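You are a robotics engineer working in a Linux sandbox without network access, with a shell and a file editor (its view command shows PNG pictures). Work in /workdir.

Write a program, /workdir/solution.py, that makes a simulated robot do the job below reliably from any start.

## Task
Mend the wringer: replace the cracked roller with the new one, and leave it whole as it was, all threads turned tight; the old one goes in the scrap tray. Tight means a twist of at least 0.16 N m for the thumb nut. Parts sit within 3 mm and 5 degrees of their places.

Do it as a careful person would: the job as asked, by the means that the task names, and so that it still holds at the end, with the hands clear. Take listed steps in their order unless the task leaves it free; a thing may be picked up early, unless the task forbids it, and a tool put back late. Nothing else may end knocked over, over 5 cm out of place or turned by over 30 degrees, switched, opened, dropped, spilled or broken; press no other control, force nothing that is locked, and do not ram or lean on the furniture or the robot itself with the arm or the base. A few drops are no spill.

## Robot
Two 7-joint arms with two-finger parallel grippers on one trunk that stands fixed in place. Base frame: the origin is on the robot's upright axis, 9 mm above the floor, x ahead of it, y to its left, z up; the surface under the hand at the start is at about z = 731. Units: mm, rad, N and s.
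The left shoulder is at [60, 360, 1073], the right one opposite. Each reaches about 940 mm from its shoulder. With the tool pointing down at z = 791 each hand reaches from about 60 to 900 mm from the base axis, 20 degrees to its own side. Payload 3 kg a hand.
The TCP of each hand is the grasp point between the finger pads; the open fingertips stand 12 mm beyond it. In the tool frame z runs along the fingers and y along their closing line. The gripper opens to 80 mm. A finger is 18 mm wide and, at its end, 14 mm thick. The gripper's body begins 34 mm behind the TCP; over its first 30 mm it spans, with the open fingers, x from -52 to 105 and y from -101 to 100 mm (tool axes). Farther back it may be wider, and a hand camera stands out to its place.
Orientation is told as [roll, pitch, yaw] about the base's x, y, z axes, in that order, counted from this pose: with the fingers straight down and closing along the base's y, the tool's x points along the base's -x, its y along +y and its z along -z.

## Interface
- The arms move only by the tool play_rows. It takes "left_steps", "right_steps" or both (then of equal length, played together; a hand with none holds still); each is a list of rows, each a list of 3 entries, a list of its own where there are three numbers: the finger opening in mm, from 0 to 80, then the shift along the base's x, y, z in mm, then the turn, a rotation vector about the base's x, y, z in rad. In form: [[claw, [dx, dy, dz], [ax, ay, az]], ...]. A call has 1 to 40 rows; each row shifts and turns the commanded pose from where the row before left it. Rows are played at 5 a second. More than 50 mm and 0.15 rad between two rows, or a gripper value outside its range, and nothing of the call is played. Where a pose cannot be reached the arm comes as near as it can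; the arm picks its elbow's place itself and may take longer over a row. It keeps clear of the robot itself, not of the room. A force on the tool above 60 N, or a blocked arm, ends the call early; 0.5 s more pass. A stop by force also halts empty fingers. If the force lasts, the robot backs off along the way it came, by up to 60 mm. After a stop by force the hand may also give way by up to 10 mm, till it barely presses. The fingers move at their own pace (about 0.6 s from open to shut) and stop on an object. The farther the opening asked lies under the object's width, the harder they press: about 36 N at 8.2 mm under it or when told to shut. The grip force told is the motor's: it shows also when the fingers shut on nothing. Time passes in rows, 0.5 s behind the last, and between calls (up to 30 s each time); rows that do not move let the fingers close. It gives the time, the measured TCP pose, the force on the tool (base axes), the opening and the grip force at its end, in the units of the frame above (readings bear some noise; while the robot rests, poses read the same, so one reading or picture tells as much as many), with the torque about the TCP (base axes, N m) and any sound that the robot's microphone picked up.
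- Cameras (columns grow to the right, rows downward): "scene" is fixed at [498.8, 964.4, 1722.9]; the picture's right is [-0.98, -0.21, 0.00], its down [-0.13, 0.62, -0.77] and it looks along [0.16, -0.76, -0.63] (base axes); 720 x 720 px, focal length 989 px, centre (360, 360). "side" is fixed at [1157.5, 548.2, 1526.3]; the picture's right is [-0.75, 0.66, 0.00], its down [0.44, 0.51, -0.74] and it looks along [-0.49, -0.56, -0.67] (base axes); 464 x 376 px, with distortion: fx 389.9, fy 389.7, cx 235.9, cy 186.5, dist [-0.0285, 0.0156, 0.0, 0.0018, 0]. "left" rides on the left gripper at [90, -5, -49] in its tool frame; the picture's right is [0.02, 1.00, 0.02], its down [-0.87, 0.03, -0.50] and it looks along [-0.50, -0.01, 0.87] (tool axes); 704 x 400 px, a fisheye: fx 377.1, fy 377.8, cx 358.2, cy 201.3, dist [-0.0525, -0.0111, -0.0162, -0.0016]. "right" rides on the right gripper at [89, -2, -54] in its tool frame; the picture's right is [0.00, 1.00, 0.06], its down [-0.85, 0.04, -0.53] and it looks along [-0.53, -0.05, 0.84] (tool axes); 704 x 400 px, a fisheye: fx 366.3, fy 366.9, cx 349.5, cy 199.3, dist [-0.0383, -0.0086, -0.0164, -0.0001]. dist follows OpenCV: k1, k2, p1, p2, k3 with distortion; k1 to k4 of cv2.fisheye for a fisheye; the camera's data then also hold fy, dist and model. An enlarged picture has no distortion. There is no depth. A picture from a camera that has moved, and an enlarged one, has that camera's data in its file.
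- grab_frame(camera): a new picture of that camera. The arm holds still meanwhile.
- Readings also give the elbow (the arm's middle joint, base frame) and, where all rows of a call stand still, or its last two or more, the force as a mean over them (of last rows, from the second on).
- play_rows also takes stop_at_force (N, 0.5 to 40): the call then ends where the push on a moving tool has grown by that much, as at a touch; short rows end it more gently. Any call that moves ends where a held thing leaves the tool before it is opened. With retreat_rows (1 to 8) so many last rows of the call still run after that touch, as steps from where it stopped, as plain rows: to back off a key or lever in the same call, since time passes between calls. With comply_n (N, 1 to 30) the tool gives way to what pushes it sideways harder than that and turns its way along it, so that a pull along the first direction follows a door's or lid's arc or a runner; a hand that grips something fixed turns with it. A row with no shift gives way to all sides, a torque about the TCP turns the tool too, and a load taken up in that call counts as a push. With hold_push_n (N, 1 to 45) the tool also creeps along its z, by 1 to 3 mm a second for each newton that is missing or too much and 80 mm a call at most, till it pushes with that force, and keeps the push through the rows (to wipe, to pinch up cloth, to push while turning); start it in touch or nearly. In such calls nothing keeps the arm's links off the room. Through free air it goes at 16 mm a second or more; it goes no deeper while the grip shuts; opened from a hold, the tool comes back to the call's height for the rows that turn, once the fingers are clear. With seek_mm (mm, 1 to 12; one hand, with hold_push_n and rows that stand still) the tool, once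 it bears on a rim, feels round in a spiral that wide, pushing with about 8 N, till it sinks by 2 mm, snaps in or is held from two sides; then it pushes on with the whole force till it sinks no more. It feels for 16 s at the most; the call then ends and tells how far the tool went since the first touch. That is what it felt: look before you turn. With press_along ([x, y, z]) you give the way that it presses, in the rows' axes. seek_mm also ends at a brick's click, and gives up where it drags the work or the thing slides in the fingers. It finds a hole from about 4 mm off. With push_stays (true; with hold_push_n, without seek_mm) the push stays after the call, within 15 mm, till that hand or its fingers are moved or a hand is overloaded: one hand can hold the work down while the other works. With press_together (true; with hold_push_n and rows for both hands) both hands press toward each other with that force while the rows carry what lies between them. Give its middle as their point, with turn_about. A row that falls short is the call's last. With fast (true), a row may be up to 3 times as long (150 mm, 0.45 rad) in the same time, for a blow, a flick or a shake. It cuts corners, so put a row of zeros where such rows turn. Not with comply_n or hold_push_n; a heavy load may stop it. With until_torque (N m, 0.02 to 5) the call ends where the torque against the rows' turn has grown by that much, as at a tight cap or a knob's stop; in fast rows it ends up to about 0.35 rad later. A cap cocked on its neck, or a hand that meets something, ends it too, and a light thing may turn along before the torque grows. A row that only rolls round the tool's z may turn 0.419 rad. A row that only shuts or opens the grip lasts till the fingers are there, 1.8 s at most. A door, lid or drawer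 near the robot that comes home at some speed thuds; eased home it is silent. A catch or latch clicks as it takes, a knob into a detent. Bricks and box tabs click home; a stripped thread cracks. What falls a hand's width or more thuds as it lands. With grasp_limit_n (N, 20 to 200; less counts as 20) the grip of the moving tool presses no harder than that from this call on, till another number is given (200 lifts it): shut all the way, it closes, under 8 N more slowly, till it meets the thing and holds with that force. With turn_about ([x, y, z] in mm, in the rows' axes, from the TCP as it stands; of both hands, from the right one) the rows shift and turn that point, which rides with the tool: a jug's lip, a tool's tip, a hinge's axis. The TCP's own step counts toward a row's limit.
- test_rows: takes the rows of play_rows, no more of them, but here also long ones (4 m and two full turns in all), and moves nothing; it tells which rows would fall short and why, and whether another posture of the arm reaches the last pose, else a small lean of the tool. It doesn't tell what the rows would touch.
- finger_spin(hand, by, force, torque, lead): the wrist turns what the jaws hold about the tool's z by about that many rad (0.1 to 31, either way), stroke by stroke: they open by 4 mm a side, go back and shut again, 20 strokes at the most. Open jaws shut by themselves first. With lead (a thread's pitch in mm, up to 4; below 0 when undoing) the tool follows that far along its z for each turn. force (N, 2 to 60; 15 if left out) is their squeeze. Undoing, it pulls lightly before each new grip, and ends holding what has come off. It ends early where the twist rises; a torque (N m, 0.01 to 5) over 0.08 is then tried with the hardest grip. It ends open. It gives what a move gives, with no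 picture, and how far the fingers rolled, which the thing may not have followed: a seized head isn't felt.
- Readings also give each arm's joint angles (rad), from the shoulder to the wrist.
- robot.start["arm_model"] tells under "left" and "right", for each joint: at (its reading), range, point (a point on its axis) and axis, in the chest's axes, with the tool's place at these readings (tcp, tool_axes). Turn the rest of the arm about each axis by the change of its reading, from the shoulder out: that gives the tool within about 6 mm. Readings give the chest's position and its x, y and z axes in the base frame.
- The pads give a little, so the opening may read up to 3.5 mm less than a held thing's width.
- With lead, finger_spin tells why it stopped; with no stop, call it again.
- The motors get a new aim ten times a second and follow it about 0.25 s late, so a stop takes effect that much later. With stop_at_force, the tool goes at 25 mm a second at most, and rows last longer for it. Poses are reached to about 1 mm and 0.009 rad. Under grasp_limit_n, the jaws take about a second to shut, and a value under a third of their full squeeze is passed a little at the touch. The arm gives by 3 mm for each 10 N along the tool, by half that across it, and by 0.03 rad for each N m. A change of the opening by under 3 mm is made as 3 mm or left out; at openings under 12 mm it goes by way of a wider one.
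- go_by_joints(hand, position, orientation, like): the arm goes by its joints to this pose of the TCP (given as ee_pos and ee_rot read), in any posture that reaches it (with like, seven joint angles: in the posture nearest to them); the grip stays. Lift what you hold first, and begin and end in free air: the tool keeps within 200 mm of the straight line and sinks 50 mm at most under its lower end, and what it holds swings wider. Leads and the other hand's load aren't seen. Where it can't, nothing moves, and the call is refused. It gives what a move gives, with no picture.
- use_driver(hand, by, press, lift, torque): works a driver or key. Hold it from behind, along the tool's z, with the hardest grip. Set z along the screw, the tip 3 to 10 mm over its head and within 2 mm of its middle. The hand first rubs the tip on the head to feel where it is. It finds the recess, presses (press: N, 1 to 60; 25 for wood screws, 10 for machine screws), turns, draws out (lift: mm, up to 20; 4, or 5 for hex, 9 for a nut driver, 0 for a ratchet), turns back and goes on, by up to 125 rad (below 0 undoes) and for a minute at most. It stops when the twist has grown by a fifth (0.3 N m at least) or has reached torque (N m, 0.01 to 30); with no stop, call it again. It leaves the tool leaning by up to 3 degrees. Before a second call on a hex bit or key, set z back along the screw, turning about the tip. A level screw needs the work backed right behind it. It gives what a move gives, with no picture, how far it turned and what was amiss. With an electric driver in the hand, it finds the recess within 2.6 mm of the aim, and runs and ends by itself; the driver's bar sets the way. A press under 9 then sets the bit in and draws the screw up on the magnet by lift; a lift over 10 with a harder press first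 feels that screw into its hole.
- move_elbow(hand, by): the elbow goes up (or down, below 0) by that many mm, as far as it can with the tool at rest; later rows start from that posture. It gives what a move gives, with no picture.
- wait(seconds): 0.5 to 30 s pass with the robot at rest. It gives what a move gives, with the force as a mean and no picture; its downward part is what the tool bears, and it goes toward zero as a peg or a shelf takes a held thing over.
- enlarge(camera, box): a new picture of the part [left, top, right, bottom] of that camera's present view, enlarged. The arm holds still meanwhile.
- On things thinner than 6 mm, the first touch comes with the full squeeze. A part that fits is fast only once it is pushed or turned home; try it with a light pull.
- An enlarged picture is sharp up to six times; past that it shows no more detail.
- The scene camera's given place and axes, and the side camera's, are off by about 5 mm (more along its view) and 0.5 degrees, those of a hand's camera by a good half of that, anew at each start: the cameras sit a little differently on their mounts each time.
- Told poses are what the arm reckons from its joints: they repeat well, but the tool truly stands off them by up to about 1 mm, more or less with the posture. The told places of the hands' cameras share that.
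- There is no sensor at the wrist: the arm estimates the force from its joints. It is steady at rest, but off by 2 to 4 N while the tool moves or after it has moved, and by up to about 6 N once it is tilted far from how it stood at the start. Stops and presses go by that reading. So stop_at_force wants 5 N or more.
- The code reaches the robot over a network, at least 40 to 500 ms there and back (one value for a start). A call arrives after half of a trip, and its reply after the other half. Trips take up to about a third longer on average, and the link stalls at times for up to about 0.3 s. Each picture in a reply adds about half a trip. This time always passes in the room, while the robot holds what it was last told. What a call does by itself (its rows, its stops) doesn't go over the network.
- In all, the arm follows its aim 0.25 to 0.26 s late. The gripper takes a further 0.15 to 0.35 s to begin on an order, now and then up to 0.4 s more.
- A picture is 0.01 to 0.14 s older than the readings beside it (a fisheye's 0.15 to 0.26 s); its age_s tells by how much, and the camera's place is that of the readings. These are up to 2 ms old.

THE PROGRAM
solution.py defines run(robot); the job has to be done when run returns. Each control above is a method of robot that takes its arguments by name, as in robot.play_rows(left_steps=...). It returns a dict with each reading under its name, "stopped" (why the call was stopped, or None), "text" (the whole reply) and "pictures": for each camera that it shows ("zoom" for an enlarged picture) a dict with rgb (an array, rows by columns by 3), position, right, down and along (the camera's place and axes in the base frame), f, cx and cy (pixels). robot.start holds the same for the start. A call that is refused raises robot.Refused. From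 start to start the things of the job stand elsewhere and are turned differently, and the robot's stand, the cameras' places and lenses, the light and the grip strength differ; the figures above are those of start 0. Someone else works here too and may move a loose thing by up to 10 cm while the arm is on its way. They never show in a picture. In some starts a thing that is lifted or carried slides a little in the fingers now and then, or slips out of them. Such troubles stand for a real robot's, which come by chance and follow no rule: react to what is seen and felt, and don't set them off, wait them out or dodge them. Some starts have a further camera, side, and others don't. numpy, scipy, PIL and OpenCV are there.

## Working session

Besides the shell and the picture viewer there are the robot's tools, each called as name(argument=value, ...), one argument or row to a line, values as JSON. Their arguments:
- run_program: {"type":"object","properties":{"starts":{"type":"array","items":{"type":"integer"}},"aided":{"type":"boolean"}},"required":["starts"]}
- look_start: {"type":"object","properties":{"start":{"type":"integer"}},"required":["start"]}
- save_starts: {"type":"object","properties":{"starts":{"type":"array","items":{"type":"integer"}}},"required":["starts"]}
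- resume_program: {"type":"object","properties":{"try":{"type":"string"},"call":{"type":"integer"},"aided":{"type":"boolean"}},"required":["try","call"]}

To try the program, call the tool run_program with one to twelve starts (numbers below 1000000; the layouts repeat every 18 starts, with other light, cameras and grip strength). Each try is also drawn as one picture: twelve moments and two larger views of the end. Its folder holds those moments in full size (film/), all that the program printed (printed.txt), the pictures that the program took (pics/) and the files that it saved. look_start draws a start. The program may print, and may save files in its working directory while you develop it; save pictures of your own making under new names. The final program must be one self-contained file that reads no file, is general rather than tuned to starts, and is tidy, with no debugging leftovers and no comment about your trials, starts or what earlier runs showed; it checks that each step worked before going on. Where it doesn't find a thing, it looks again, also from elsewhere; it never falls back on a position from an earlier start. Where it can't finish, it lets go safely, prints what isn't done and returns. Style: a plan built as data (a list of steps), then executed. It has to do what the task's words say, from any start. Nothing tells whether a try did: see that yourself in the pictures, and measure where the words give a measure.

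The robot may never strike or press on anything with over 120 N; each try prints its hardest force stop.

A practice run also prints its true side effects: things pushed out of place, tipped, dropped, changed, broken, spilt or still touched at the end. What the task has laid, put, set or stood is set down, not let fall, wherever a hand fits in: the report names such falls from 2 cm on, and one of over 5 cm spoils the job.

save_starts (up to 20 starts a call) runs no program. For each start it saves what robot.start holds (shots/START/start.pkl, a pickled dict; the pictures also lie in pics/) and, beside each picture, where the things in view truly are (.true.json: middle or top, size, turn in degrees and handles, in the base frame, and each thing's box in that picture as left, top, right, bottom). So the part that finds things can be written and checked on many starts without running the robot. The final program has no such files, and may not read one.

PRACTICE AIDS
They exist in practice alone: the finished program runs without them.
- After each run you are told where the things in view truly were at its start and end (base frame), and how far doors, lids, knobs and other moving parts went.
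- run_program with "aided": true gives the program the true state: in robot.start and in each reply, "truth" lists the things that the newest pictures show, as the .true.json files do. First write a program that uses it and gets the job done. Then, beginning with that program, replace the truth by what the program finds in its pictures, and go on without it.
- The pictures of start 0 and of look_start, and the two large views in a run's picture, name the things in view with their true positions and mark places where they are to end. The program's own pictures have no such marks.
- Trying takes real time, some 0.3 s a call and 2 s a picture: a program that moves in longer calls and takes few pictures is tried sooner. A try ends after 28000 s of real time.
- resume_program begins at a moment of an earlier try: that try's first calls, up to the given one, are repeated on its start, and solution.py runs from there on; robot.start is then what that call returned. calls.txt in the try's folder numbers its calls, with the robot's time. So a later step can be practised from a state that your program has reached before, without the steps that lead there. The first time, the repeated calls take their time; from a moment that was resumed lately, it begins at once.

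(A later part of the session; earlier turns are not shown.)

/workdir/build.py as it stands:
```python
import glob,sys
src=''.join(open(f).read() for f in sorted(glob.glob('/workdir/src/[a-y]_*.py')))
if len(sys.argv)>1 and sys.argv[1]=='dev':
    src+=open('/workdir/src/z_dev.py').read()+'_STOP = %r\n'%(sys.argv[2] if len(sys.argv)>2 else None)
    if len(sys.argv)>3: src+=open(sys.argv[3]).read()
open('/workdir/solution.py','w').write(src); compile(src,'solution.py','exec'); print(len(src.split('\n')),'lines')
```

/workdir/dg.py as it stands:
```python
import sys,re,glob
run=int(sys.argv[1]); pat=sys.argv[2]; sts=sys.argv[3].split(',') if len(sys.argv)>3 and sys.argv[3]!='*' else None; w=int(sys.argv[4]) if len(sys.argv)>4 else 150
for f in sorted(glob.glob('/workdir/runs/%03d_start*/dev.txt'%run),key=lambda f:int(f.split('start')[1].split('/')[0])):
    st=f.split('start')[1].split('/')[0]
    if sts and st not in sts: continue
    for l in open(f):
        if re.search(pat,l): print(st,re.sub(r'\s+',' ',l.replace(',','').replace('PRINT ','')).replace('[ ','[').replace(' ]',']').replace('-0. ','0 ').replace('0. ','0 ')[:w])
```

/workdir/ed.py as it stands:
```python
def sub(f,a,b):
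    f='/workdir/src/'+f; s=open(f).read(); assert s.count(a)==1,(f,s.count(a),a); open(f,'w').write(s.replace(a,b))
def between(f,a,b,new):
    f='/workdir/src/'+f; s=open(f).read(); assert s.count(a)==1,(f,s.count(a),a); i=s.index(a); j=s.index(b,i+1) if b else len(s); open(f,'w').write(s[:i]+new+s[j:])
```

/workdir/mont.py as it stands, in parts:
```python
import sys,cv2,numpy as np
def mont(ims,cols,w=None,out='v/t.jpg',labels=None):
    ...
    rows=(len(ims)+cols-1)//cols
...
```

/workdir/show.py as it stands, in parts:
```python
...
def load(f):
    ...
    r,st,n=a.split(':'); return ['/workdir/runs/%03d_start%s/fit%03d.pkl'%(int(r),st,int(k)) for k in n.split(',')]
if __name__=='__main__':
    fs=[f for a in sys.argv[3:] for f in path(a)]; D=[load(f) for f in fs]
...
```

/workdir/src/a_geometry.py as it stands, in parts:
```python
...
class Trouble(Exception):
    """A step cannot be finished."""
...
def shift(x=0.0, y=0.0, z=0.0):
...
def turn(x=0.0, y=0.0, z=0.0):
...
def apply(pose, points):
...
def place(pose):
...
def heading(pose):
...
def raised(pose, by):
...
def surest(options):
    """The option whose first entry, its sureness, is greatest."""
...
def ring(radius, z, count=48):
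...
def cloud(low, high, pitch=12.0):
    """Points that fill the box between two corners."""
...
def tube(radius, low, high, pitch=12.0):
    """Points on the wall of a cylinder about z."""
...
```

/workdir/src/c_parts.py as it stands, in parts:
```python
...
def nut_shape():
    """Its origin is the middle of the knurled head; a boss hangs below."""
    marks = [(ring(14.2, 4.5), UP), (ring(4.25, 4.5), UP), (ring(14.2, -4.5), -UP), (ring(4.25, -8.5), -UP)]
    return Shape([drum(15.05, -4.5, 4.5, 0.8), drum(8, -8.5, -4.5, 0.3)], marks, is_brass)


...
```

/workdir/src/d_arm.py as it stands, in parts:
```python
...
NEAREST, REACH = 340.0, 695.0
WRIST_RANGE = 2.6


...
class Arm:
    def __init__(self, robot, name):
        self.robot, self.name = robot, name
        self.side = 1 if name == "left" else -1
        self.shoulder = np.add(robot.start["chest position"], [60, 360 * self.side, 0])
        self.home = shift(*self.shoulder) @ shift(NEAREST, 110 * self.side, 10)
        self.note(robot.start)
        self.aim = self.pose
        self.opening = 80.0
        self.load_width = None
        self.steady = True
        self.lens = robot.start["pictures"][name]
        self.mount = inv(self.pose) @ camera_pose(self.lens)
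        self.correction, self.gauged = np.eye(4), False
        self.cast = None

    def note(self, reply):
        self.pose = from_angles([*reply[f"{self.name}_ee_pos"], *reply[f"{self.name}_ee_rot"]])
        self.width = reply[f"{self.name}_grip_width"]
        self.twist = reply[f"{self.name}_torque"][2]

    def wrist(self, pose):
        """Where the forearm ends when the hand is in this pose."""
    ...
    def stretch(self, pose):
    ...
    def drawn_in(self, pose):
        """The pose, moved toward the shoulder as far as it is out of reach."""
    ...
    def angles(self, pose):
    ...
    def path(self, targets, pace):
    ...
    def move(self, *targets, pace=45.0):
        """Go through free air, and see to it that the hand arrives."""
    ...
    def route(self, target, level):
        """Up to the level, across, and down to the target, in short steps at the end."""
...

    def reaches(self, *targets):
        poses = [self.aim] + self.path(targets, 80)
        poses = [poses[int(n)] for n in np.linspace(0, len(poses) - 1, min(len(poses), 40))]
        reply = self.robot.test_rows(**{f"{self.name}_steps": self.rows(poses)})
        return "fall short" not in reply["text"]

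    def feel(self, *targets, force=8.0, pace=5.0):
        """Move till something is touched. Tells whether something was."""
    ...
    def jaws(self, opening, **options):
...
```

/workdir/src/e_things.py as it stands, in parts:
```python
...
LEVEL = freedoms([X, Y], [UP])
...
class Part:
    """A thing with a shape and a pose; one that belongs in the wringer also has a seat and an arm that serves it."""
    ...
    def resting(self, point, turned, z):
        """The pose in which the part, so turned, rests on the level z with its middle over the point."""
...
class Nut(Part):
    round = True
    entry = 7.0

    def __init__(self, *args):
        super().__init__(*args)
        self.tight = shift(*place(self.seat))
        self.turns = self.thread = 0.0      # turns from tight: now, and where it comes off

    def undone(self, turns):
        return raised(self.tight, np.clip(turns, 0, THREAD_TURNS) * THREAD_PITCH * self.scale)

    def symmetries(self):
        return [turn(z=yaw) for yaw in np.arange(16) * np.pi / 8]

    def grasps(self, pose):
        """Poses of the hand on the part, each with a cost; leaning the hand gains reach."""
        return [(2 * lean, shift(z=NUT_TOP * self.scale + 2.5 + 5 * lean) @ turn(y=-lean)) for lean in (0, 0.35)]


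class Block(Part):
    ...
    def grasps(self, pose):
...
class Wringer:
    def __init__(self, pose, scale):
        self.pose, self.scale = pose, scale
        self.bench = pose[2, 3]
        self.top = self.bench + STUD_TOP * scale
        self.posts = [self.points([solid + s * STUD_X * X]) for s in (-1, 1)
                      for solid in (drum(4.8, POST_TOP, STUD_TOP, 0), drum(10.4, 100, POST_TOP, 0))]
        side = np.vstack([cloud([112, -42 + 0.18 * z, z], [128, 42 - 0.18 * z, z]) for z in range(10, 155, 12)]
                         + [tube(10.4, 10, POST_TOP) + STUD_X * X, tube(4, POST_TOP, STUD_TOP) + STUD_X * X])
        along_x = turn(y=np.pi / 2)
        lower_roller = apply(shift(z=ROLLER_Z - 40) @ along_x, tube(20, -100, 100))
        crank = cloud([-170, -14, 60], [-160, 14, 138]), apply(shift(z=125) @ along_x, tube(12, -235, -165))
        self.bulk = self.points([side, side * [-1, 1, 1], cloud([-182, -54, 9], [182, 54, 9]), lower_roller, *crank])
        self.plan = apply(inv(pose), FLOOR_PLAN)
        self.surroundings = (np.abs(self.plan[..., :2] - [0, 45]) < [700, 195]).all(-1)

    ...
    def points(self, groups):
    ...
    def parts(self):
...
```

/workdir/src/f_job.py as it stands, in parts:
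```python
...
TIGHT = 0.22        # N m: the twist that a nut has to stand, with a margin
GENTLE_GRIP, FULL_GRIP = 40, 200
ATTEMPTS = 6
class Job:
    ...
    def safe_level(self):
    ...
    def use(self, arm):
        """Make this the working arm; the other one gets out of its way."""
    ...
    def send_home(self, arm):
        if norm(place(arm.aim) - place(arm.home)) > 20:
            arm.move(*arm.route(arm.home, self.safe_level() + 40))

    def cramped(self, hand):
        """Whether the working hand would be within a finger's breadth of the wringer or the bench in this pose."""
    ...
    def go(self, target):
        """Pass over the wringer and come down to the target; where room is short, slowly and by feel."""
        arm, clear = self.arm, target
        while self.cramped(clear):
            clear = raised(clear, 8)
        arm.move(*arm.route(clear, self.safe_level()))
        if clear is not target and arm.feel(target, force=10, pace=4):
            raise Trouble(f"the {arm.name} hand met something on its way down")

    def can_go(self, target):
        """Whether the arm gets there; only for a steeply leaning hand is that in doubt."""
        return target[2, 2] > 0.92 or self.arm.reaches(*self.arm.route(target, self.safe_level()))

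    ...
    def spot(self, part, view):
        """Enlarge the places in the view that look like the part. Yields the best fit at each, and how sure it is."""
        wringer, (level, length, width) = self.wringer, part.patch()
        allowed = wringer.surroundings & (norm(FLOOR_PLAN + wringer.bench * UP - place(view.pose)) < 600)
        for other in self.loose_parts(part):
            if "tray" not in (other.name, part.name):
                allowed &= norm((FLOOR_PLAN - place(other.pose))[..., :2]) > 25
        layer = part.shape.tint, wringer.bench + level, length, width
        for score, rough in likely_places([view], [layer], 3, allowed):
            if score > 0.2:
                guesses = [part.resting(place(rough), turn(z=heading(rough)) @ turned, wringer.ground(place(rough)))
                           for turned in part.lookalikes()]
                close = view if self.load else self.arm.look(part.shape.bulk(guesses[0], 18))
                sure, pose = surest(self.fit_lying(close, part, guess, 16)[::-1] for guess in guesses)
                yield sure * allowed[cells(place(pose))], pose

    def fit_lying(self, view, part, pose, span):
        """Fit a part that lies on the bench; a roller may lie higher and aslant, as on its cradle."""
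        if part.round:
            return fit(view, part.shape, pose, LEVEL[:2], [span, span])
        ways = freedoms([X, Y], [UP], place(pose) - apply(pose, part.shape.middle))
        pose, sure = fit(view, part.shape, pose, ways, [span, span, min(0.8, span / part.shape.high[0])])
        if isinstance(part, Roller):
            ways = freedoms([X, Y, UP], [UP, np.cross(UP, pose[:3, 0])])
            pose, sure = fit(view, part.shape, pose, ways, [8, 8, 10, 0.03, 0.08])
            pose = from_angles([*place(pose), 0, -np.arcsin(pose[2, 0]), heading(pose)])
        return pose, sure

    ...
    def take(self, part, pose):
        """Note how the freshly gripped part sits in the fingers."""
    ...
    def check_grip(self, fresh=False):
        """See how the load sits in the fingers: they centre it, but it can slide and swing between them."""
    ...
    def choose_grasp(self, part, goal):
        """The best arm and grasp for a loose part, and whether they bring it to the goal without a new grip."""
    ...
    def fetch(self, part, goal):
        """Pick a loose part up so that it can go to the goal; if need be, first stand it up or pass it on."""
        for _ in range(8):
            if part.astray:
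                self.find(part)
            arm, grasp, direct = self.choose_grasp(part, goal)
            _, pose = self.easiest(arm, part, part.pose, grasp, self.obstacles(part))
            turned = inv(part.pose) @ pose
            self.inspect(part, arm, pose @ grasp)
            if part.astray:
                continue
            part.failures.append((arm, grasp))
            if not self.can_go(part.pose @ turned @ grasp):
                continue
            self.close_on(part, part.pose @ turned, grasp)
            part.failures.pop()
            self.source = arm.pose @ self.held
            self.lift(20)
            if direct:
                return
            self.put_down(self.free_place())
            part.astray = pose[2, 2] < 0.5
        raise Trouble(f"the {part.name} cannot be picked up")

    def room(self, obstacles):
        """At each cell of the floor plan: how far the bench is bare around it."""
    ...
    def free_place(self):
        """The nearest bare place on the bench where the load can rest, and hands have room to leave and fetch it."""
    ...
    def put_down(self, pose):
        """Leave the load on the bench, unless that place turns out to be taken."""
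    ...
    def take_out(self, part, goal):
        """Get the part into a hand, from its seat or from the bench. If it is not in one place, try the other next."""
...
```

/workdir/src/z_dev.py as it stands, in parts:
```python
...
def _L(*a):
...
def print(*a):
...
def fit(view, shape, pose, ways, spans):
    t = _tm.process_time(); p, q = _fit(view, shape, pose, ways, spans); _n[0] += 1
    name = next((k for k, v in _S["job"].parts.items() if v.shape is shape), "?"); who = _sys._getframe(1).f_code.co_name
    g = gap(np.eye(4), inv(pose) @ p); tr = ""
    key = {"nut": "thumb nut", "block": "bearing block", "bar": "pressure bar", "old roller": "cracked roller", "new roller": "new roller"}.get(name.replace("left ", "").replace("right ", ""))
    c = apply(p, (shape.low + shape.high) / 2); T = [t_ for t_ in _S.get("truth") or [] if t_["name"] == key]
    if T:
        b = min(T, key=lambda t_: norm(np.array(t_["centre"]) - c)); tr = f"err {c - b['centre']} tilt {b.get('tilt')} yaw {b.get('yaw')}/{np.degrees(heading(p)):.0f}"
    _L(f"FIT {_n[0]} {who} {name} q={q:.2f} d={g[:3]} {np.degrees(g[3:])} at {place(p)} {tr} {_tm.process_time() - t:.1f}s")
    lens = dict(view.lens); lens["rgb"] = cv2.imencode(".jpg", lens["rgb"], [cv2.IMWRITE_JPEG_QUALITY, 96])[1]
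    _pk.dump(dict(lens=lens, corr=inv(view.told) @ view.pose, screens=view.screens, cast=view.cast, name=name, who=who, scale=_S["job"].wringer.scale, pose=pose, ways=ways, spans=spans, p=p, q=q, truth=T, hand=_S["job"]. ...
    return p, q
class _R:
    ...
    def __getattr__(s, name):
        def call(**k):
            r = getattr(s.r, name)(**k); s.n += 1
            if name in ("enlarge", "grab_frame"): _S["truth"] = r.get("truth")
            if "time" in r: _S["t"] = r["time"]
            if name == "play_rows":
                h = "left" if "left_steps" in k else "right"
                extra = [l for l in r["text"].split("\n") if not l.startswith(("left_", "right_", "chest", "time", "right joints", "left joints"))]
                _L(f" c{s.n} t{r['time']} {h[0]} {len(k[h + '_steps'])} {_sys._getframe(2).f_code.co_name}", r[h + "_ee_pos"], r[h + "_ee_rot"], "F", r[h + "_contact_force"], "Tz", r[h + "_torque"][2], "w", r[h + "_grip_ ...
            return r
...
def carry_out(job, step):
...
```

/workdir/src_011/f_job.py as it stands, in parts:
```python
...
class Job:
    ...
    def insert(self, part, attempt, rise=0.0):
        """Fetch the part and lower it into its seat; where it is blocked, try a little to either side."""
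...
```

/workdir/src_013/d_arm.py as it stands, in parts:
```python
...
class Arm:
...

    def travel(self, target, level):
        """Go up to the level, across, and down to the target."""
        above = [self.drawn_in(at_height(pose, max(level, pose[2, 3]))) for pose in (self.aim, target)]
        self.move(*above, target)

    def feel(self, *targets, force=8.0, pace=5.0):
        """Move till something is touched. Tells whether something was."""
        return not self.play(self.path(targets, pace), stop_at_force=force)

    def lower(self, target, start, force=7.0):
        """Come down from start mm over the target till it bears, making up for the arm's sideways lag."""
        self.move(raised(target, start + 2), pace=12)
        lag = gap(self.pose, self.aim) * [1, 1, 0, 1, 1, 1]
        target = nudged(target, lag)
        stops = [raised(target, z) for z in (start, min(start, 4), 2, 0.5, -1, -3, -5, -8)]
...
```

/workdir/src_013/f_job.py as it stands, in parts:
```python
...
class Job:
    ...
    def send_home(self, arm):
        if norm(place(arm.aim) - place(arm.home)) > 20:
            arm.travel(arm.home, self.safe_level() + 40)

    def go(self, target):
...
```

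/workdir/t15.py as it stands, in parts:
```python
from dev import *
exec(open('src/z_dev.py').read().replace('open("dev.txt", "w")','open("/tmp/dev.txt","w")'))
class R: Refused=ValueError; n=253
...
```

```bash
cd /workdir
cat dev.py | head -30; cat ed.py; python dg.py 18 "FOUND.*nut|DROP.*nut|PRINT.*nut" 6,10,17 130; grep -l "is caught" runs/01*/dev.txt
```

```text
import os; os.environ["OMP_NUM_THREADS"]=os.environ["OPENBLAS_NUM_THREADS"]="1"
import glob,pickle
exec(''.join(open(f).read() for f in sorted(glob.glob('/workdir/src/[a-y]_*.py'))))
from mont import mont
np.set_printoptions(precision=2,suppress=True,linewidth=160)
def draw(view,items,crop=False):
    im=np.ascontiguousarray(view.lens['rgb'][...,::-1]).copy(); allp=[]
    for s in view.screens:
        cv2.polylines(im,[cv2.convexHull(np.clip(view.pixels(s),-1e4,1e4).astype(np.int32))],True,(255,0,0),1)
    for k,(shape,pose) in enumerate(items):
        e=shape.outline(view,pose,200)
        if e is None: continue
        p=view.pixels(apply(pose,e[0])); allp.append(p)
        for q in p: cv2.circle(im,tuple(np.round(q*16).astype(int)),20,[(0,255,0),(255,255,0),(255,0,255)][k%3],-1,cv2.LINE_AA,4)
    if crop and allp:
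        p=np.vstack(allp); c=(p.min(0)+p.max(0))/2; r=min(352,(p.max(0)-p.min(0)).max()/2+25); c=np.clip(c,r,704-r)
        im=cv2.resize(im[int(c[1]-r):int(c[1]+r),int(c[0]-r):int(c[0]+r)],(704,704))
    return im
def sub(f,a,b):
    f='/workdir/src/'+f; s=open(f).read(); assert s.count(a)==1,(f,s.count(a),a); open(f,'w').write(s.replace(a,b))
def between(f,a,b,new):
    f='/workdir/src/'+f; s=open(f).read(); assert s.count(a)==1,(f,s.count(a),a); i=s.index(a); j=s.index(b,i+1) if b else len(s); open(f,'w').write(s[:i]+new+s[j:])
6 DROP left nut [205.23 33.48 228.63] 
6 remove left nut: it slipped out of the fingers 
6 FOUND left nut True [194. 28. 6.] up 1.0 truth ([193.0 28.0 6.0] 0) ([-141.0 0.0 177.0] 0) 
6 remove left nut: it slipped out of the fingers 
6 FOUND left nut True [188. 1. 6.] up 1.0 truth 
6 remove left nut: the left hand met something on its way down 
6 remove left nut: the left hand met something on its way down 
6 DROP left nut [222.8 9.57 227.93] 
6 remove left nut: it slipped out of the fingers 
6 FOUND left nut True [206. 35. 6.] up 1.0 truth ([205.0 33.0 6.0] 180) ([-141.0 0.0 177.0] 0) 
6 DROP right nut [-68.18 124.66 226.73] 
6 run down right nut: it slipped out of the fingers 
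6 FOUND right nut True [-67. 120 6.] up 1.0 truth 
6 DROP right nut [-127.68 20.8 225.83] 
6 run down right nut: it slipped out of the fingers 
6 FOUND right nut False [-128. 20 6.] up 1.0 truth 
6 run down right nut: the right nut is not to be found 
6 run down right nut: the right nut is not between the fingers 
6 FOUND right nut False [-128. 20 6.] up 1.0 truth 
6 run down right nut: the right nut is not to be found 
6 run down right nut: the right nut is not between the fingers 
6 Not done: run down right nut run down left nut tighten left nut tighten right nut 
10 DROP left nut [114.79 56.58 230.63] 
10 remove left nut: it slipped out of the fingers 
10 FOUND left nut True [118. 130 6.] up 1.0 truth ([116.0 129.0 6.0] 180) ([-143.0 0.0 181.0] 0) 
10 DROP left nut [80.15 127.05 19.93] 
10 remove left nut: nothing bears the left nut 
10 remove left nut: it slipped out of the fingers 
10 FOUND left nut True [78. 129. 6.] up 1.0 truth ([76.0 126.0 6.0] 180) ([-143.0 0.0 181.0] 0) 
10 DROP right nut [-64.26 119.31 187.93] 
10 remove right nut: it slipped out of the fingers 
10 FOUND right nut True [-62. 118. 6.] up 1.0 truth 
10 Not done: install bar run down right nut run down left nut tighten left nut tighten right nut 
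17 DROP left nut [83.09 83.37 232.1] 
17 remove left nut: it slipped out of the fingers 
17 FOUND left nut True [101. 71. 6.] up 1.0 truth ([99.0 69.0 6.0] 180) ([-144.0 -0.0 180.0] 0) 
17 DROP left nut [101.03 129.34 231.9] 
17 remove left nut: it slipped out of the fingers 
17 FOUND left nut True [96. 72. 6.] up 1.0 truth 
17 DROP right nut [-115.3 38.24 230.4] 
17 remove right nut: it slipped out of the fingers 
17 FOUND right nut True [-143. 111. 6.] up 1.0 truth ([98.0 134.0 6.0] 180) ([-140.0 112.0 6.0] 180) 
17 FOUND right nut True [-142. 111. 6.] up 1.0 truth ([98.0 134.0 6.0] 180) ([-140.0 112.0 6.0] 180) 
17 FOUND right nut True [-143. 111. 6.] up 1.0 truth ([98.0 134.0 6.0] 180) ([-140.0 112.0 6.0] 180) 
17 FOUND right nut True [-143. 111. 6.] up 1.0 truth ([98.0 134.0 6.0] 180) ([-140.0 112.0 6.0] 180) 
17 FOUND right nut True [-142. 111. 6.] up 1.0 truth ([98.0 134.0 6.0] 180) ([-140.0 112.0 6.0] 180) 
17 FOUND right nut True [-143. 111. 6.] up 1.0 truth ([98.0 134.0 6.0] 180) ([-140.0 112.0 6.0] 180) 
17 FOUND right nut True [-142. 111. 6.] up 1.0 truth ([98.0 134.0 6.0] 180) ([-140.0 112.0 6.0] 180) 
17 FOUND right nut True [-143. 111. 6.] up 1.0 truth ([98.0 134.0 6.0] 180) ([-140.0 112.0 6.0] 180) 
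17 remove right nut: the right nut cannot be picked up 
17 FOUND right nut True [-143. 111. 6.] up 1.0 truth ([98.0 134.0 6.0] 180) ([-140.0 112.0 6.0] 180) 
17 FOUND right nut True [-143. 111. 6.] up 1.0 truth ([98.0 134.0 6.0] 180) ([-140.0 112.0 6.0] 180) 
17 FOUND right nut True [-143. 111. 6.] up 1.0 truth ([98.0 134.0 6.0] 180) ([-140.0 112.0 6.0] 180) 
17 FOUND right nut True [-142. 111. 6.] up 1.0 truth ([98.0 134.0 6.0] 180) ([-140.0 112.0 6.0] 180) 
17 FOUND right nut True [-143. 111. 6.] up 1.0 truth ([98.0 134.0 6.0] 180) ([-140.0 112.0 6.0] 180) 
17 FOUND right nut True [-143. 111. 6.] up 1.0 truth ([98.0 134.0 6.0] 180) ([-140.0 112.0 6.0] 180) 
17 FOUND right nut True [-143. 111. 6.] up 1.0 truth ([98.0 134.0 6.0] 180) ([-140.0 112.0 6.0] 180) 
17 FOUND right nut True [-142. 111. 6.] up 1.0 truth ([98.0 134.0 6.0] 180) ([-140.0 112.0 6.0] 180) 
17 remove right nut: the right nut cannot be picked up 
17 FOUND right nut True [-143. 111. 6.] up 1.0 truth ([98.0 134.0 6.0] 180) ([-140.0 112.0 6.0] 180) 
17 FOUND right nut True [-143. 111. 6.] up 1.0 truth ([98.0 134.0 6.0] 180) ([-140.0 112.0 6.0] 180) 
17 FOUND right nut True [-143. 111. 6.] up 1.0 truth ([98.0 134.0 6.0] 180) ([-140.0 112.0 6.0] 180) 
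17 FOUND right nut True [-143. 111. 6.] up 1.0 truth ([98.0 134.0 6.0] 180) ([-140.0 112.0 6.0] 180) 
17 FOUND right nut True [-143. 111. 6.] up 1.0 truth ([98.0 134.0 6.0] 180) ([-140.0 112.0 6.0] 180) 
17 FOUND right nut True [-143. 111. 6.] up 1.0 truth ([98.0 134.0 6.0] 180) ([-140.0 112.0 6.0] 180) 
17 FOUND right nut True [-142. 111. 6.] up 1.0 truth ([98.0 134.0 6.0] 180) ([-140.0 112.0 6.0] 180) 
17 FOUND right nut True [-143. 111. 6.] up 1.0 truth ([98.0 134.0 6.0] 180) ([-140.0 112.0 6.0] 180) 
17 remove right nut: the right nut cannot be picked up 
17 FOUND right nut True [-142. 111. 6.] up 1.0 truth ([98.0 134.0 6.0] 180) ([-140.0 112.0 6.0] 180) 
17 FOUND right nut True [-143. 111. 6.] up 1.0 truth ([98.0 134.0 6.0] 180) ([-140.0 112.0 6.0] 180) 
17 FOUND right nut True [-143. 111. 6.] up 1.0 truth ([98.0 134.0 6.0] 180) ([-140.0 112.0 6.0] 180) 
17 FOUND right nut True [-142. 111. 6.] up 1.0 truth ([98.0 134.0 6.0] 180) ([-140.0 112.0 6.0] 180) 
17 FOUND right nut True [-143. 111. 6.] up 1.0 truth ([98.0 134.0 6.0] 180) ([-140.0 112.0 6.0] 180) 
17 FOUND right nut True [-143. 111. 6.] up 1.0 truth ([98.0 134.0 6.0] 180) ([-140.0 112.0 6.0] 180) 
17 FOUND right nut True [-143. 111. 6.] up 1.0 truth ([98.0 134.0 6.0] 180) ([-140.0 112.0 6.0] 180) 
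17 FOUND right nut True [-143. 111. 6.] up 1.0 truth ([98.0 134.0 6.0] 180) ([-140.0 112.0 6.0] 180) 
17 remove right nut: the right nut cannot be picked up 
17 FOUND right nut True [-143. 111. 6.] up 1.0 truth ([98.0 134.0 6.0] 180) ([-140.0 112.0 6.0] 180) 
17 FOUND right nut True [-143. 111. 6.] up 1.0 truth ([98.0 134.0 6.0] 180) ([-140.0 112.0 6.0] 180) 
17 FOUND right nut True [-143. 111. 6.] up 1.0 truth ([98.0 134.0 6.0] 180) ([-140.0 112.0 6.0] 180) 
17 FOUND right nut True [-142. 111. 6.] up 1.0 truth ([98.0 134.0 6.0] 180) ([-140.0 112.0 6.0] 180) 
17 FOUND right nut True [-142. 111. 6.] up 1.0 truth ([98.0 134.0 6.0] 180) ([-140.0 112.0 6.0] 180) 
17 FOUND right nut True [-143. 111. 6.] up 1.0 truth ([98.0 134.0 6.0] 180) ([-140.0 112.0 6.0] 180) 
17 FOUND right nut True [-143. 111. 6.] up 1.0 truth ([98.0 134.0 6.0] 180) ([-140.0 112.0 6.0] 180) 
17 FOUND right nut True [-143. 111. 6.] up 1.0 truth ([98.0 134.0 6.0] 180) ([-140.0 112.0 6.0] 180) 
17 remove right nut: the right nut cannot be picked up 
17 Not done: remove right nut remove bar remove right block remove left block scrap old roller install new roller install left block 
```

```bash
cd /workdir && cp -r src src_018 && python - <<'E'
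from ed import *
sub('c_parts.py','''    marks = [(ring(14.2, 4.5), UP), (ring(4.25, 4.5), UP), (ring(14.2, -4.5), -UP), (ring(4.25, -8.5), -UP)]
''','''    rims = (14.2, 4.5), (4.25, 4.5), (14.2, -4.5), (7.8, -8.5), (4.25, -8.5)
    marks = [(ring(radius, z), np.sign(z) * UP) for radius, z in rims]
''')
E
cat > t9.py <<'E'
from show import *
from multiprocessing import Pool
def one(f):
    d=pickle.load(open(f,'rb'))
    if d['who']!='fit_lying' or 'nut' not in d['name']: return None
    d=load(f); p=Part('n',nut_shape(),d['scale']); z=apply(d['pose'],p.shape.corners)[:,2].min(); out=[]
    for r in (np.eye(4),turn(x=np.pi)):
        out.append(fit(d['view'],p.shape,p.resting(place(d['pose']),r,z),d['ways'],d['spans'])[1])
    return f[14:-4].replace('_start',':').replace('/fit',':'),d['spans'][0],round(out[0],2),round(out[1],2)
if __name__=='__main__':
    R=[r for r in Pool(8).map(one,sorted(glob.glob('/workdir/runs/01[5-8]_start*/fit*.pkl')),20) if r]
    for sp in (10,16):
        S=[r for r in R if r[1]==sp and max(r[2:])>.12]; S.sort(key=lambda r:r[2]-r[3])
        print(sp,len(S),' '.join('%s %.2f/%.2f'%(r[0],r[2],r[3]) for r in S if not (r[0].startswith('018:17') and int(r[0][-3:])>42)))
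E
nproc; time python t9.py
```

```text
2
10 94 018:6:024 0.35/0.75 018:10:020 0.41/0.79 018:10:016 0.38/0.73 018:17:019 0.44/0.73 018:17:016 0.43/0.71 018:6:019 0.57/0.65 018:6:020 0.56/0.64 018:17:033 0.23/0.30 018:6:021 0.61/0.66 018:13:137 0.74/0.44 018:7:137 0.67/0.37 018:7:138 0.66/0.36 018:7:140 0.67/0.37 017:105:054 0.78/0.46 018:7:139 0.66/0.33 018:13:016 0.81/0.48 018:13:019 0.77/0.43 017:106:049 0.80/0.45 018:13:024 0.79/0.44 018:13:133 0.79/0.42 015:8:049 0.73/0.33 018:6:064 0.83/0.43 018:6:067 0.80/0.40 015:4:054 0.75/0.34 017:106:045 0.84/0.43 017:101:045 0.80/0.39 017:109:051 0.72/0.30 015:4:050 0.77/0.35 018:13:027 0.79/0.37 018:7:016 0.65/0.23 018:6:016 0.79/0.36 015:15:134 0.82/0.38 017:102:049 0.77/0.33 018:0:021 0.85/0.40 017:109:047 0.79/0.34 018:12:016 0.75/0.28 017:101:049 0.80/0.33 017:104:049 0.65/0.18 017:108:049 0.76/0.29 018:7:118 0.65/0.18 018:10:025 0.83/0.35 017:102:045 0.84/0.35 018:0:018 0.84/0.35 017:105:058 0.80/0.30 017:104:045 0.77/0.25 017:110:045 0.83/0.31 017:110:049 0.80/0.28 015:9:054 0.74/0.21 017:108:045 0.86/0.33 015:4:057 0.82/0.28 015:4:060 0.83/0.29 015:9:050 0.81/0.27 015:15:138 0.83/0.28 018:7:114 0.80/0.25 015:9:057 0.83/0.27
16 197 018:17:026 0.26/0.38 018:17:036 0.29/0.40 018:6:114 0.55/0.66 018:6:090 0.58/0.68 018:17:023 0.24/0.33 018:17:039 0.28/0.37 018:17:029 0.29/0.37 018:10:015 0.52/0.60 018:10:019 0.61/0.68 018:6:087 0.53/0.60 018:6:111 0.50/0.56 018:6:023 0.64/0.70 018:17:032 0.44/0.48 018:17:042 0.43/0.47 018:2:069 0.14/0.17 018:6:084 0.45/0.48 018:2:026 0.21/0.23 018:6:108 0.44/0.46 018:2:070 0.22/0.23 018:17:015 0.62/0.62 018:17:034 0.31/0.31 018:2:025 0.16/0.16 018:2:047 0.15/0.15 018:6:080 0.16/0.16 018:6:104 0.16/0.16 018:6:098 0.15/0.14 018:17:018 0.65/0.64 018:2:048 0.22/0.21 018:6:018 0.74/0.67 015:4:059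 0.72/0.49 015:8:048 0.69/0.45 018:7:136 0.63/0.39 018:6:066 0.72/0.47 018:13:023 0.72/0.46 018:13:026 0.70/0.43 018:10:024 0.68/0.41 015:4:056 0.75/0.47 018:6:015 0.77/0.49 018:13:015 0.74/0.45 015:9:056 0.66/0.37 018:0:017 0.68/0.39 018:13:018 0.78/0.49 018:7:015 0.68/0.38 018:0:020 0.71/0.40 018:12:015 0.69/0.38
real	2m29.377s
user	4m16.532s
sys	0m5.762s
```

```bash
cd /workdir && python show.py 4 330 18:6:18,19,24,114 18:17:26,32,33,36 && python dg.py 18 "FIT (18|19|20|21|22) " 6 170; grep -n "met something" -B6 runs/018_start6/dev.txt | cut -c1-220 | head -9
```

```text
6 FIT 18 fit_lying left nut q=0.74 d=[-1.18 0.21 0.] [0 0 0.] at [788.82 160.21 748.84] 0.1s 
6 FIT 19 fit_lying left nut q=0.56 d=[-2.03 0.91 0.] [0 0 0.] at [786.8 161.12 748.84] 0.1s 
6 FIT 20 fit_lying left nut q=0.57 d=[-0.14 -0.08 0.] [0 0 0.] at [786.66 161.04 748.84] 0.1s 
6 FIT 21 fit_lying left nut q=0.56 d=[-0.31 -0.15 0.] [0 0 0.] at [786.35 160.89 748.84] 0.1s 
6 FIT 22 check_grip left nut q=0.44 d=[3.32 0.26 -3.97] [0 0 0.] at [785.71 157.58 744.87] err [-0.3 -1.42 -3.98] tilt 179 yaw -75.0/-90 0.4s 
109-FOUND left nut True [188.   1.   6.] up 1.0 truth
110-CHOOSE_GRASP left nut left [ 0.    0.    8.41  0.   -0.35  0.  ] True
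111- c116 t227.8 l 19 _play2 [657.1, 171.1, 872.3] [0.001, -0.352, -1.573] F [1.9, -2.1, -0.6] Tz 0.21 w 70.0 0.1
112-FIT 19 fit_lying left nut q=0.56 d=[-2.03  0.91  0.  ] [0. 0. 0.] at [786.8  161.12 748.84]  0.1s
113- c119 t231.9 l 11 _play2 [787.0, 161.3, 878.5] [0.0, -0.352, -1.571] F [0.4, -0.7, -0.9] Tz 0.11 w 44.1 0.1
114- c120 t234.7 l 25 _play2 [787.4, 160.6, 851.6] [0.0, -0.356, -1.571] F [2.5, -0.2, -0.5] Tz 0.05 w 44.1 0.1 stopped in row 11 (left hand): the force on the tool changed by as much as was asked; the commanded pose now
115:PRINT remove left nut: the left hand met something on its way down
--
117- c123 t239.6 l 9 _play2 [787.2, 161.0, 890.2] [0.0, -0.349, -1.571] F [1.8, 0.1, -1.8] Tz 0.12 w 58.1 0.1
```

View /workdir/v/a.jpg

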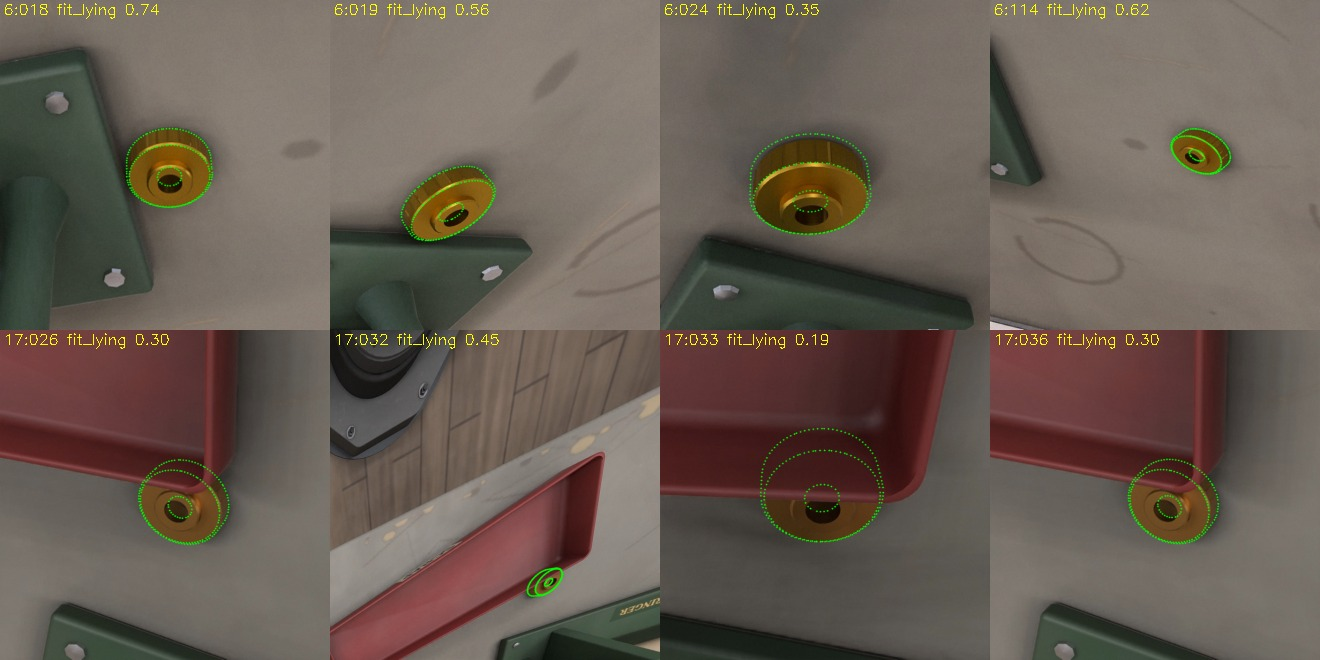

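```bash
cd /workdir && python - <<'E'
from ed import *
# arm: untwist + travel
sub('d_arm.py','''        self.aim = self.pose
        self.opening = 80.0
''','''        self.aim = self.first_pose = self.pose
        self.first_joints = self.joints
        self.opening = 80.0
''')
sub('d_arm.py','''        self.twist = reply[f"{self.name}_torque"][2]
''','''        self.twist = reply[f"{self.name}_torque"][2]
        self.joints = list(reply[f"{self.name}_joint angles"])
''')
sub('d_arm.py','''    def reaches(self, *targets):
''','''    def travel(self, target, level):
        """Follow the route. Near the upright the upper arm can spin round; then start afresh in the first posture."""
        for tried in (False, True):
            if max(abs(self.joints[0]), abs(self.joints[2])) > SHOULDER_RANGE:
                self.move(*self.route(self.first_pose, level))
                position, orientation = self.angles(self.first_pose).reshape(2, 3).tolist()
                self.note(self.robot.go_by_joints(hand=self.name, position=position, orientation=orientation,
                                                  like=self.first_joints))
            elif tried:
                return
            self.move(*self.route(target, level))

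    def reaches(self, *targets):
''')
sub('d_arm.py','WRIST_RANGE = 2.6\n','SHOULDER_RANGE, WRIST_RANGE = 2.1, 2.6\n')
sub('f_job.py','''            arm.move(*arm.route(arm.home, self.safe_level() + 40))
''','''            arm.travel(arm.home, self.safe_level() + 40)
''')
between('f_job.py','        arm, clear = self.arm, target\n','    def can_go','''        arm, level = self.arm, self.safe_level()
        if arm.stretch(target) > REACH + 35:
            raise Trouble(f"{place(target).round()} is out of the {arm.name} hand's reach")
        short = [z for z in np.arange(0, level - target[2, 3], 8) if self.cramped(arm.drawn_in(raised(target, z)))]
        arm.travel(raised(target, short[-1] + 8) if short else target, level)
        if short and arm.feel(target, force=10, pace=4):
            raise Trouble(f"the {arm.name} hand met something on its way down")

''')
# overhangs
sub('e_things.py','''                         + [tube(10.4, 10, POST_TOP) + STUD_X * X, tube(4, POST_TOP, STUD_TOP) + STUD_X * X])
        along_x = turn(y=np.pi / 2)
        lower_roller = apply(shift(z=ROLLER_Z - 40) @ along_x, tube(20, -100, 100))
        crank = cloud([-170, -14, 60], [-160, 14, 138]), apply(shift(z=125) @ along_x, tube(12, -235, -165))
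        self.bulk = self.points([side, side * [-1, 1, 1], cloud([-182, -54, 9], [182, 54, 9]), lower_roller, *crank])
''','''                         + [tube(10.4, 10, POST_TOP) + STUD_X * X, tube(4, POST_TOP, STUD_TOP) + STUD_X * X])
        lower_roller = apply(shift(z=ROLLER_Z - 40) @ turn(y=np.pi / 2), tube(20, -100, 100))
        # A hand comes from above, so the room under the crank and under the bar's end is of no use to it.
        ends = cloud([-235, -13, 20], [-160, 13, 138]), cloud([160, -16, 20], [170, 16, POST_TOP])
        self.bulk = self.points([side, side * [-1, 1, 1], cloud([-182, -54, 9], [182, 54, 9]), lower_roller, *ends])
''')
# flipped nut
sub('e_things.py','''    round = True
    entry = 7.0
''','''    round = True
    entry = 7.0
    rests = (np.eye(4), turn(x=np.pi))
''')
sub('e_things.py','''        return [(2 * lean, shift(z=NUT_TOP * self.scale + 2.5 + 5 * lean) @ turn(y=-lean)) for lean in (0, 0.35)]
''','''        if pose[2, 2] < 0:
            return [(2 * lean, turn(x=np.pi) @ shift(z=10 + 7 * lean) @ turn(y=-lean)) for lean in (0, 0.35)]
        return [(2 * lean, shift(z=NUT_TOP * self.scale + 2.5 + 5 * lean) @ turn(y=-lean)) for lean in (0, 0.35)]
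''')
sub('f_job.py','''        """Fit a part that lies on the bench; a roller may lie higher and aslant, as on its cradle."""
        if part.round:
            return fit(view, part.shape, pose, LEVEL[:2], [span, span])
''','''        """Fit a part on the bench. A nut may lie on either face; a roller higher and aslant, as on its cradle."""
        if part.round:
            ground = apply(pose, part.shape.corners)[:, 2].min()
            faces = [part.resting(place(pose), turn(z=heading(pose)) @ rest, ground) for rest in part.rests]
            return surest(fit(view, part.shape, face, LEVEL[:2], [span, span])[::-1] for face in faces)[::-1]
''')
sub('f_job.py','''            if part.astray:
                continue
            part.failures.append''','''            if part.astray or (part.round and part.pose[2, 2] * pose[2, 2] < 0):
                continue
            part.failures.append''')
sub('f_job.py','''                return
            self.put_down(self.free_place())
            part.astray = pose[2, 2] < 0.5
        raise Trouble(f"the {part.name} cannot be picked up")
''','''                return
            if pose[2, 2] < -0.5:
                self.hand_over()
            self.put_down(self.free_place())
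            part.astray = abs(pose[2, 2]) < 0.5
        raise Trouble(f"the {part.name} cannot be picked up")

    def hand_over(self):
        """Turn a nut over: the hands face each other, and the free one takes it from the far side."""
        nut, giver = self.load, self.arm
        taker, = (arm for arm in self.arms if arm is not giver)
        level = self.wringer.top + 140
        giver.travel(shift(MEETING, 0, level) @ giver.inward, level)
        middle = shift(*place(giver.pose @ self.check_grip())) @ taker.inward
        taker.opening = nut.width + 20
        taker.travel(middle @ shift(z=50), level)
        if taker.feel(middle @ nut.grasps(nut.seat)[0][1], force=12):
            raise Trouble("the hands met each other")
        taker.jaws(0, grasp_limit_n=FULL_GRIP)
        taken = abs(taker.width - nut.width) < 4
        self.arm, free = (taker, giver) if taken else (giver, taker)
        free.jaws(nut.width + 20)
        free.move(free.aim @ shift(z=130))
        self.use(self.arm)
        if not taken:
            raise Trouble(f"the {taker.name} hand did not get the {nut.name}")
        self.take(nut, middle)
        taker.move(shift(MEETING, 0, level))
''')
sub('d_arm.py','''        self.note(robot.start)
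''','''        self.inward = turn(x=-self.side * np.pi / 2) @ turn(z=np.pi / 4)
        self.note(robot.start)
''')
sub('f_job.py','''GENTLE_GRIP, FULL''','''MEETING = 560.0     # how far ahead of the trunk the two hands meet
GENTLE_GRIP, FULL''')
E
cat > b_flip.py <<'E'
def _body(job):
    nut = job.parts["right nut"]
    for _ in range(1):
        job.fetch(nut, nut.seat); job.hand_over()
        job.held = job.seen = job.held @ turn(x=np.pi)
        job.put_down(job.free_place()); nut.astray = True
        _L("FLIPPED", nut.pose[2, 2])
E
python - <<'E'
import sys; sys.path.insert(0,'/workdir')
from ed import *
sub('z_dev.py','''r[h + "_finger_force"], *[''','''r[h + "_finger_force"], "J", np.round(r[h + "_joint angles"], 1), *[''')
sub('z_dev.py','''            if name == "play_rows":''','''            if name == "go_by_joints": _L("UNTWIST", k["hand"], r[k["hand"] + "_joint angles"], r["stopped"])
            if name == "play_rows":''')
E
ls runs/018_start13/state*; python res.py runs/018_start13/state_run_down_right_nut.pkl 'run down right nut' 'run down right nut' b_flip.py
```

```text
runs/018_start13/state_install_bar.pkl
runs/018_start13/state_install_left_block.pkl
runs/018_start13/state_install_new_roller.pkl
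runs/018_start13/state_install_right_block.pkl
runs/018_start13/state_remove_bar.pkl
runs/018_start13/state_remove_left_block.pkl
runs/018_start13/state_remove_left_nut.pkl
runs/018_start13/state_remove_right_block.pkl
runs/018_start13/state_remove_right_nut.pkl
runs/018_start13/state_run_down_left_nut.pkl
runs/018_start13/state_run_down_right_nut.pkl
runs/018_start13/state_scrap_old_roller.pkl
runs/018_start13/state_stand_clear.pkl
runs/018_start13/state_survey_bench.pkl
runs/018_start13/state_tighten_left_nut.pkl
runs/018_start13/state_tighten_right_nut.pkl
1685 lines
call 465
```

```bash
cd /workdir && cat > b_flip.py <<'E'
def _body(job):
    nut = job.parts["left nut"]
    job.fetch(nut, nut.seat); job.hand_over()
    job.held = job.seen = job.held @ turn(x=np.pi)
    job.put_down(job.free_place()); nut.astray = True
    _L("FLIPPED", nut.pose[2, 2])
    job.choose_grasp(nut, nut.seat)
    nut.failures = [(job.arms[0], g) for c, g in nut.grasps(nut.pose)] * 2
E
python res.py runs/018_start17/state_remove_right_nut.pkl 'run down left nut' 'run down left nut' b_flip.py
```

```text
1686 lines
call 137
```

resume_program(
  try="018_start17",
  call=137,
  aided=true,
)

```text
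start 17: the program ran to its end; ended at 323 s after 11 calls; force stops 0; side effects: none; picture: runs/020_start17/film.png
truly, at the start (base frame, mm): new roller middle [711.0, 298.0, 761.0], turned -95.0 degrees; bearing block middle [770.0, 141.0, 874.0], turned -85.0 degrees; bearing block middle [790.0, -85.0, 874.0], turned -85.0 degrees; pressure bar middle [780.0, 28.0, 904.0], turned -85.0 degrees; thumb nut middle [767.0, 171.0, 917.0], turned -85.0 degrees; thumb nut middle [793.0, -115.0, 917.0], turned -85.0 degrees; cracked roller middle [780.0, 28.0, 846.0], turned -85.0 degrees; scrap tray top [661.0, -263.0, 741.0], turned -72.0 degrees; roller cradle middle [711.0, 298.0, 743.0], turned -95.0 degrees
truly, at the end (base frame, mm): new roller middle [711.0, 298.0, 761.0], turned -95.0 degrees; bearing block middle [770.0, 141.0, 874.0], turned -85.0 degrees; bearing block middle [790.0, -85.0, 874.0], turned -85.0 degrees; pressure bar middle [780.0, 28.0, 904.0], turned -85.0 degrees; thumb nut middle [589.0, 151.0, 743.0], turned 57.0 degrees; thumb nut middle [793.0, -115.0, 917.0], turned -85.0 degrees; cracked roller middle [780.0, 28.0, 846.0], turned -85.0 degrees; scrap tray top [661.0, -263.0, 741.0], turned -72.0 degrees; wringer crank middle [781.0, 11.0, 811.0], turned to -0.0 degrees (shut 0.0, open 360.0); roller cradle middle [711.0, 298.0, 743.0], turned -95.0 degrees; scrap tray middle [661.0, -263.0, 751.0], turned -72.0 degrees; hand wringer leaflet middle [1056.0, 66.0, 867.0], turned -86.0 degrees
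truly, parts that move: wringer crank turns from 0 (shut) to 360 (open) degrees: -0 at the start, -0 to -0 on the way, -0 at the end
  File "solution.py", line 1685, in _run
    job = _restore(robot, _BLOB); _body(job); _go_on(job, 'run down left nut')
                                  ~~~~~^^^^^
  File "solution.py", line 1678, in _body
    job.fetch(nut, nut.seat); job.hand_over()
    ~~~~~~~~~^^^^^^^^^^^^^^^
  File "solution.py", line 1235, in fetch
    self.close_on(part, part.pose @ turned, grasp)
    ~~~~~~~~~~~~~^^^^^^^^^^^^^^^^^^^^^^^^^^^^^^^^^
  File "solution.py", line 1165, in close_on
    raise Trouble(f"the fingers did not close on the {part.name}")
<run_path>.Trouble: the fingers did not close on the left nut
```

```bash
cd /workdir && python dg.py 20 "." 17 215 | head -48
```

```text
17 CHOOSE_GRASP left nut left [0 0 6.74 0 0 0.] True 
17  c2 t300.9 l 24 move [623.2 114.5 808.0] [0.0 0.002 -1.981] F [-1.5 -0.5 -1.5] Tz -0.03 w 69.6 0.1 J [0.2 0.6 0.2 2. -0.2 0.6 -1.4] 
17 FIT 1 <genexpr> left nut q=0.36 d=[1.25 3.33 0.] [0 0 0.] at [637.53 116.92 744.61] err [0.53 2.92 -0.27] tilt 180 yaw 58.0/-23 0.2s 
17 FIT 2 <genexpr> left nut q=0.65 d=[1.91 -0.15 0.] [0 0 -0.] at [636.9 113.74 740.84] err [-0.1 -0.26 -0.27] tilt 180 yaw 58.0/-23 0.1s 
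17 CHOOSE_GRASP left nut left [0 0 -10 3.14 0 0.] False 
17  c5 t306.6 l 12 move [625.0 114.1 807.1] [0.0 0.002 -1.981] F [-0.8 -0.1 0.8] Tz -0.03 w 69.6 0.1 J [0.2 0.6 0.2 2. -0.2 0.6 -1.4] 
17 FIT 3 <genexpr> left nut q=0.40 d=[-0.59 3.16 0.] [0 0 0.] at [637.6 116.88 744.61] err [0.6 2.88 -0.27] tilt 180 yaw 58.0/-23 0.2s 
17 FIT 4 <genexpr> left nut q=0.69 d=[0.01 0.04 0.] [0 0 -0.] at [636.89 113.7 740.84] err [-0.11 -0.3 -0.27] tilt 180 yaw 58.0/-23 0.1s 
17  c8 t311.8 l 10 move [636.6 114.4 897.7] [0.0 0.002 -1.981] F [-1.8 -0.3 -0.5] Tz -0.06 w 44.7 0.0 J [0.2 0.5 0.3 1.9 -0.2 0.8 -1.5] 
17  c9 t318.8 l 31 feel [636.6 114.5 776.4] [0.0 0.002 -1.981] F [-1.0 -0.3 0.9] Tz -0.03 w 44.7 0.0 J [0.2 0.7 0.2 1.9 -0.3 0.6 -1.4] 
17  c10 t321.1 l 7 feel [637.1 114.9 750.3] [0.0 0.002 -1.981] F [-1.6 0.3 0.3] Tz -0.04 w 44.7 0.0 J [0.2 0.8 0.2 1.9 -0.3 0.5 -1.4] 
17  c11 t322.7 l 2 jaws [637.0 114.9 750.4] [0.0 0.002 -1.981] F [-1.6 0.0 0.4] Tz -0.04 w 0.0 27.7 J [0.2 0.8 0.2 1.9 -0.3 0.5 -1.4] 
17 Traceback (most recent call last): 
17  File "solution.py" line 1671 in run 
17  try: _run(_R(robot)) 
17  ~~~~^^^^^^^^^^^ 
17  File "solution.py" line 1685 in _run 
17  job = _restore(robot _BLOB); _body(job); _go_on(job 'run down left nut') 
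17  ~~~~~^^^^^ 
17  File "solution.py" line 1678 in _body 
17  job.fetch(nut nut.seat); job.hand_over() 
17  ~~~~~~~~~^^^^^^^^^^^^^^^ 
17  File "solution.py" line 1235 in fetch 
17  self.close_on(part part.pose @ turned grasp) 
17  ~~~~~~~~~~~~~^^^^^^^^^^^^^^^^^^^^^^^^^^^^^^^^^ 
17  File "solution.py" line 1165 in close_on 
17  raise Trouble(f"the fingers did not close on the {part.name}") 
17 <run_path>.Trouble: the fingers did not close on the left nut 
17 END 322.7 
```

```bash
cd /workdir && python - <<'E'
from ed import *
sub('z_dev.py','who = _sys._getframe(1).f_code.co_name','who = _sys._getframe(1).f_code.co_name.replace("<genexpr>", "fit_lying")')
E
cat > b_flip.py <<'E'
def _flip(job, nut, _):
    job.take_out(nut, nut.seat); job.hand_over()
    job.held = job.seen = job.held @ turn(x=np.pi)
    job.put_down(job.free_place()); nut.astray = True
    _L("FLIPPED", nut.pose[2, 2])
    nut.failures = [(job.arms[0], g) for c, g in nut.grasps(nut.pose)] * 2
def _body(job):
    carry_out(job, (_flip, "left nut"))
E
python res.py runs/018_start17/state_remove_right_nut.pkl 'run down left nut' 'run down left nut' b_flip.py
```

```text
1686 lines
call 137
```

resume_program(
  try="018_start17",
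  call=137,
  aided=true,
)

```text
start 17: the program ran to its end; ended at 699 s after 168 calls; force stops 0; side effects: none; picture: runs/021_start17/film.png
truly, at the start (base frame, mm): new roller middle [711.0, 298.0, 761.0], turned -95.0 degrees; bearing block middle [770.0, 141.0, 874.0], turned -85.0 degrees; bearing block middle [790.0, -85.0, 874.0], turned -85.0 degrees; pressure bar middle [780.0, 28.0, 904.0], turned -85.0 degrees; thumb nut middle [767.0, 171.0, 917.0], turned -85.0 degrees; thumb nut middle [793.0, -115.0, 917.0], turned -85.0 degrees; cracked roller middle [780.0, 28.0, 846.0], turned -85.0 degrees; scrap tray top [661.0, -263.0, 741.0], turned -72.0 degrees; roller cradle middle [711.0, 298.0, 743.0], turned -95.0 degrees
truly, at the end (base frame, mm): new roller middle [711.0, 298.0, 761.0], turned -95.0 degrees; bearing block middle [770.0, 141.0, 874.0], turned -85.0 degrees; bearing block middle [790.0, -85.0, 874.0], turned -85.0 degrees; pressure bar middle [780.0, 28.0, 904.0], turned -85.0 degrees; thumb nut middle [767.0, 171.0, 917.0], turned 162.0 degrees; thumb nut middle [793.0, -115.0, 917.0], turned -85.0 degrees; cracked roller middle [780.0, 28.0, 846.0], turned -85.0 degrees; scrap tray top [661.0, -263.0, 741.0], turned -72.0 degrees
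truly, parts that move: wringer crank turns from 0 (shut) to 360 (open) degrees: -0 at the start, -0 to -0 on the way, -0 at the end
flip left nut: the fingers did not close on the left nut
```

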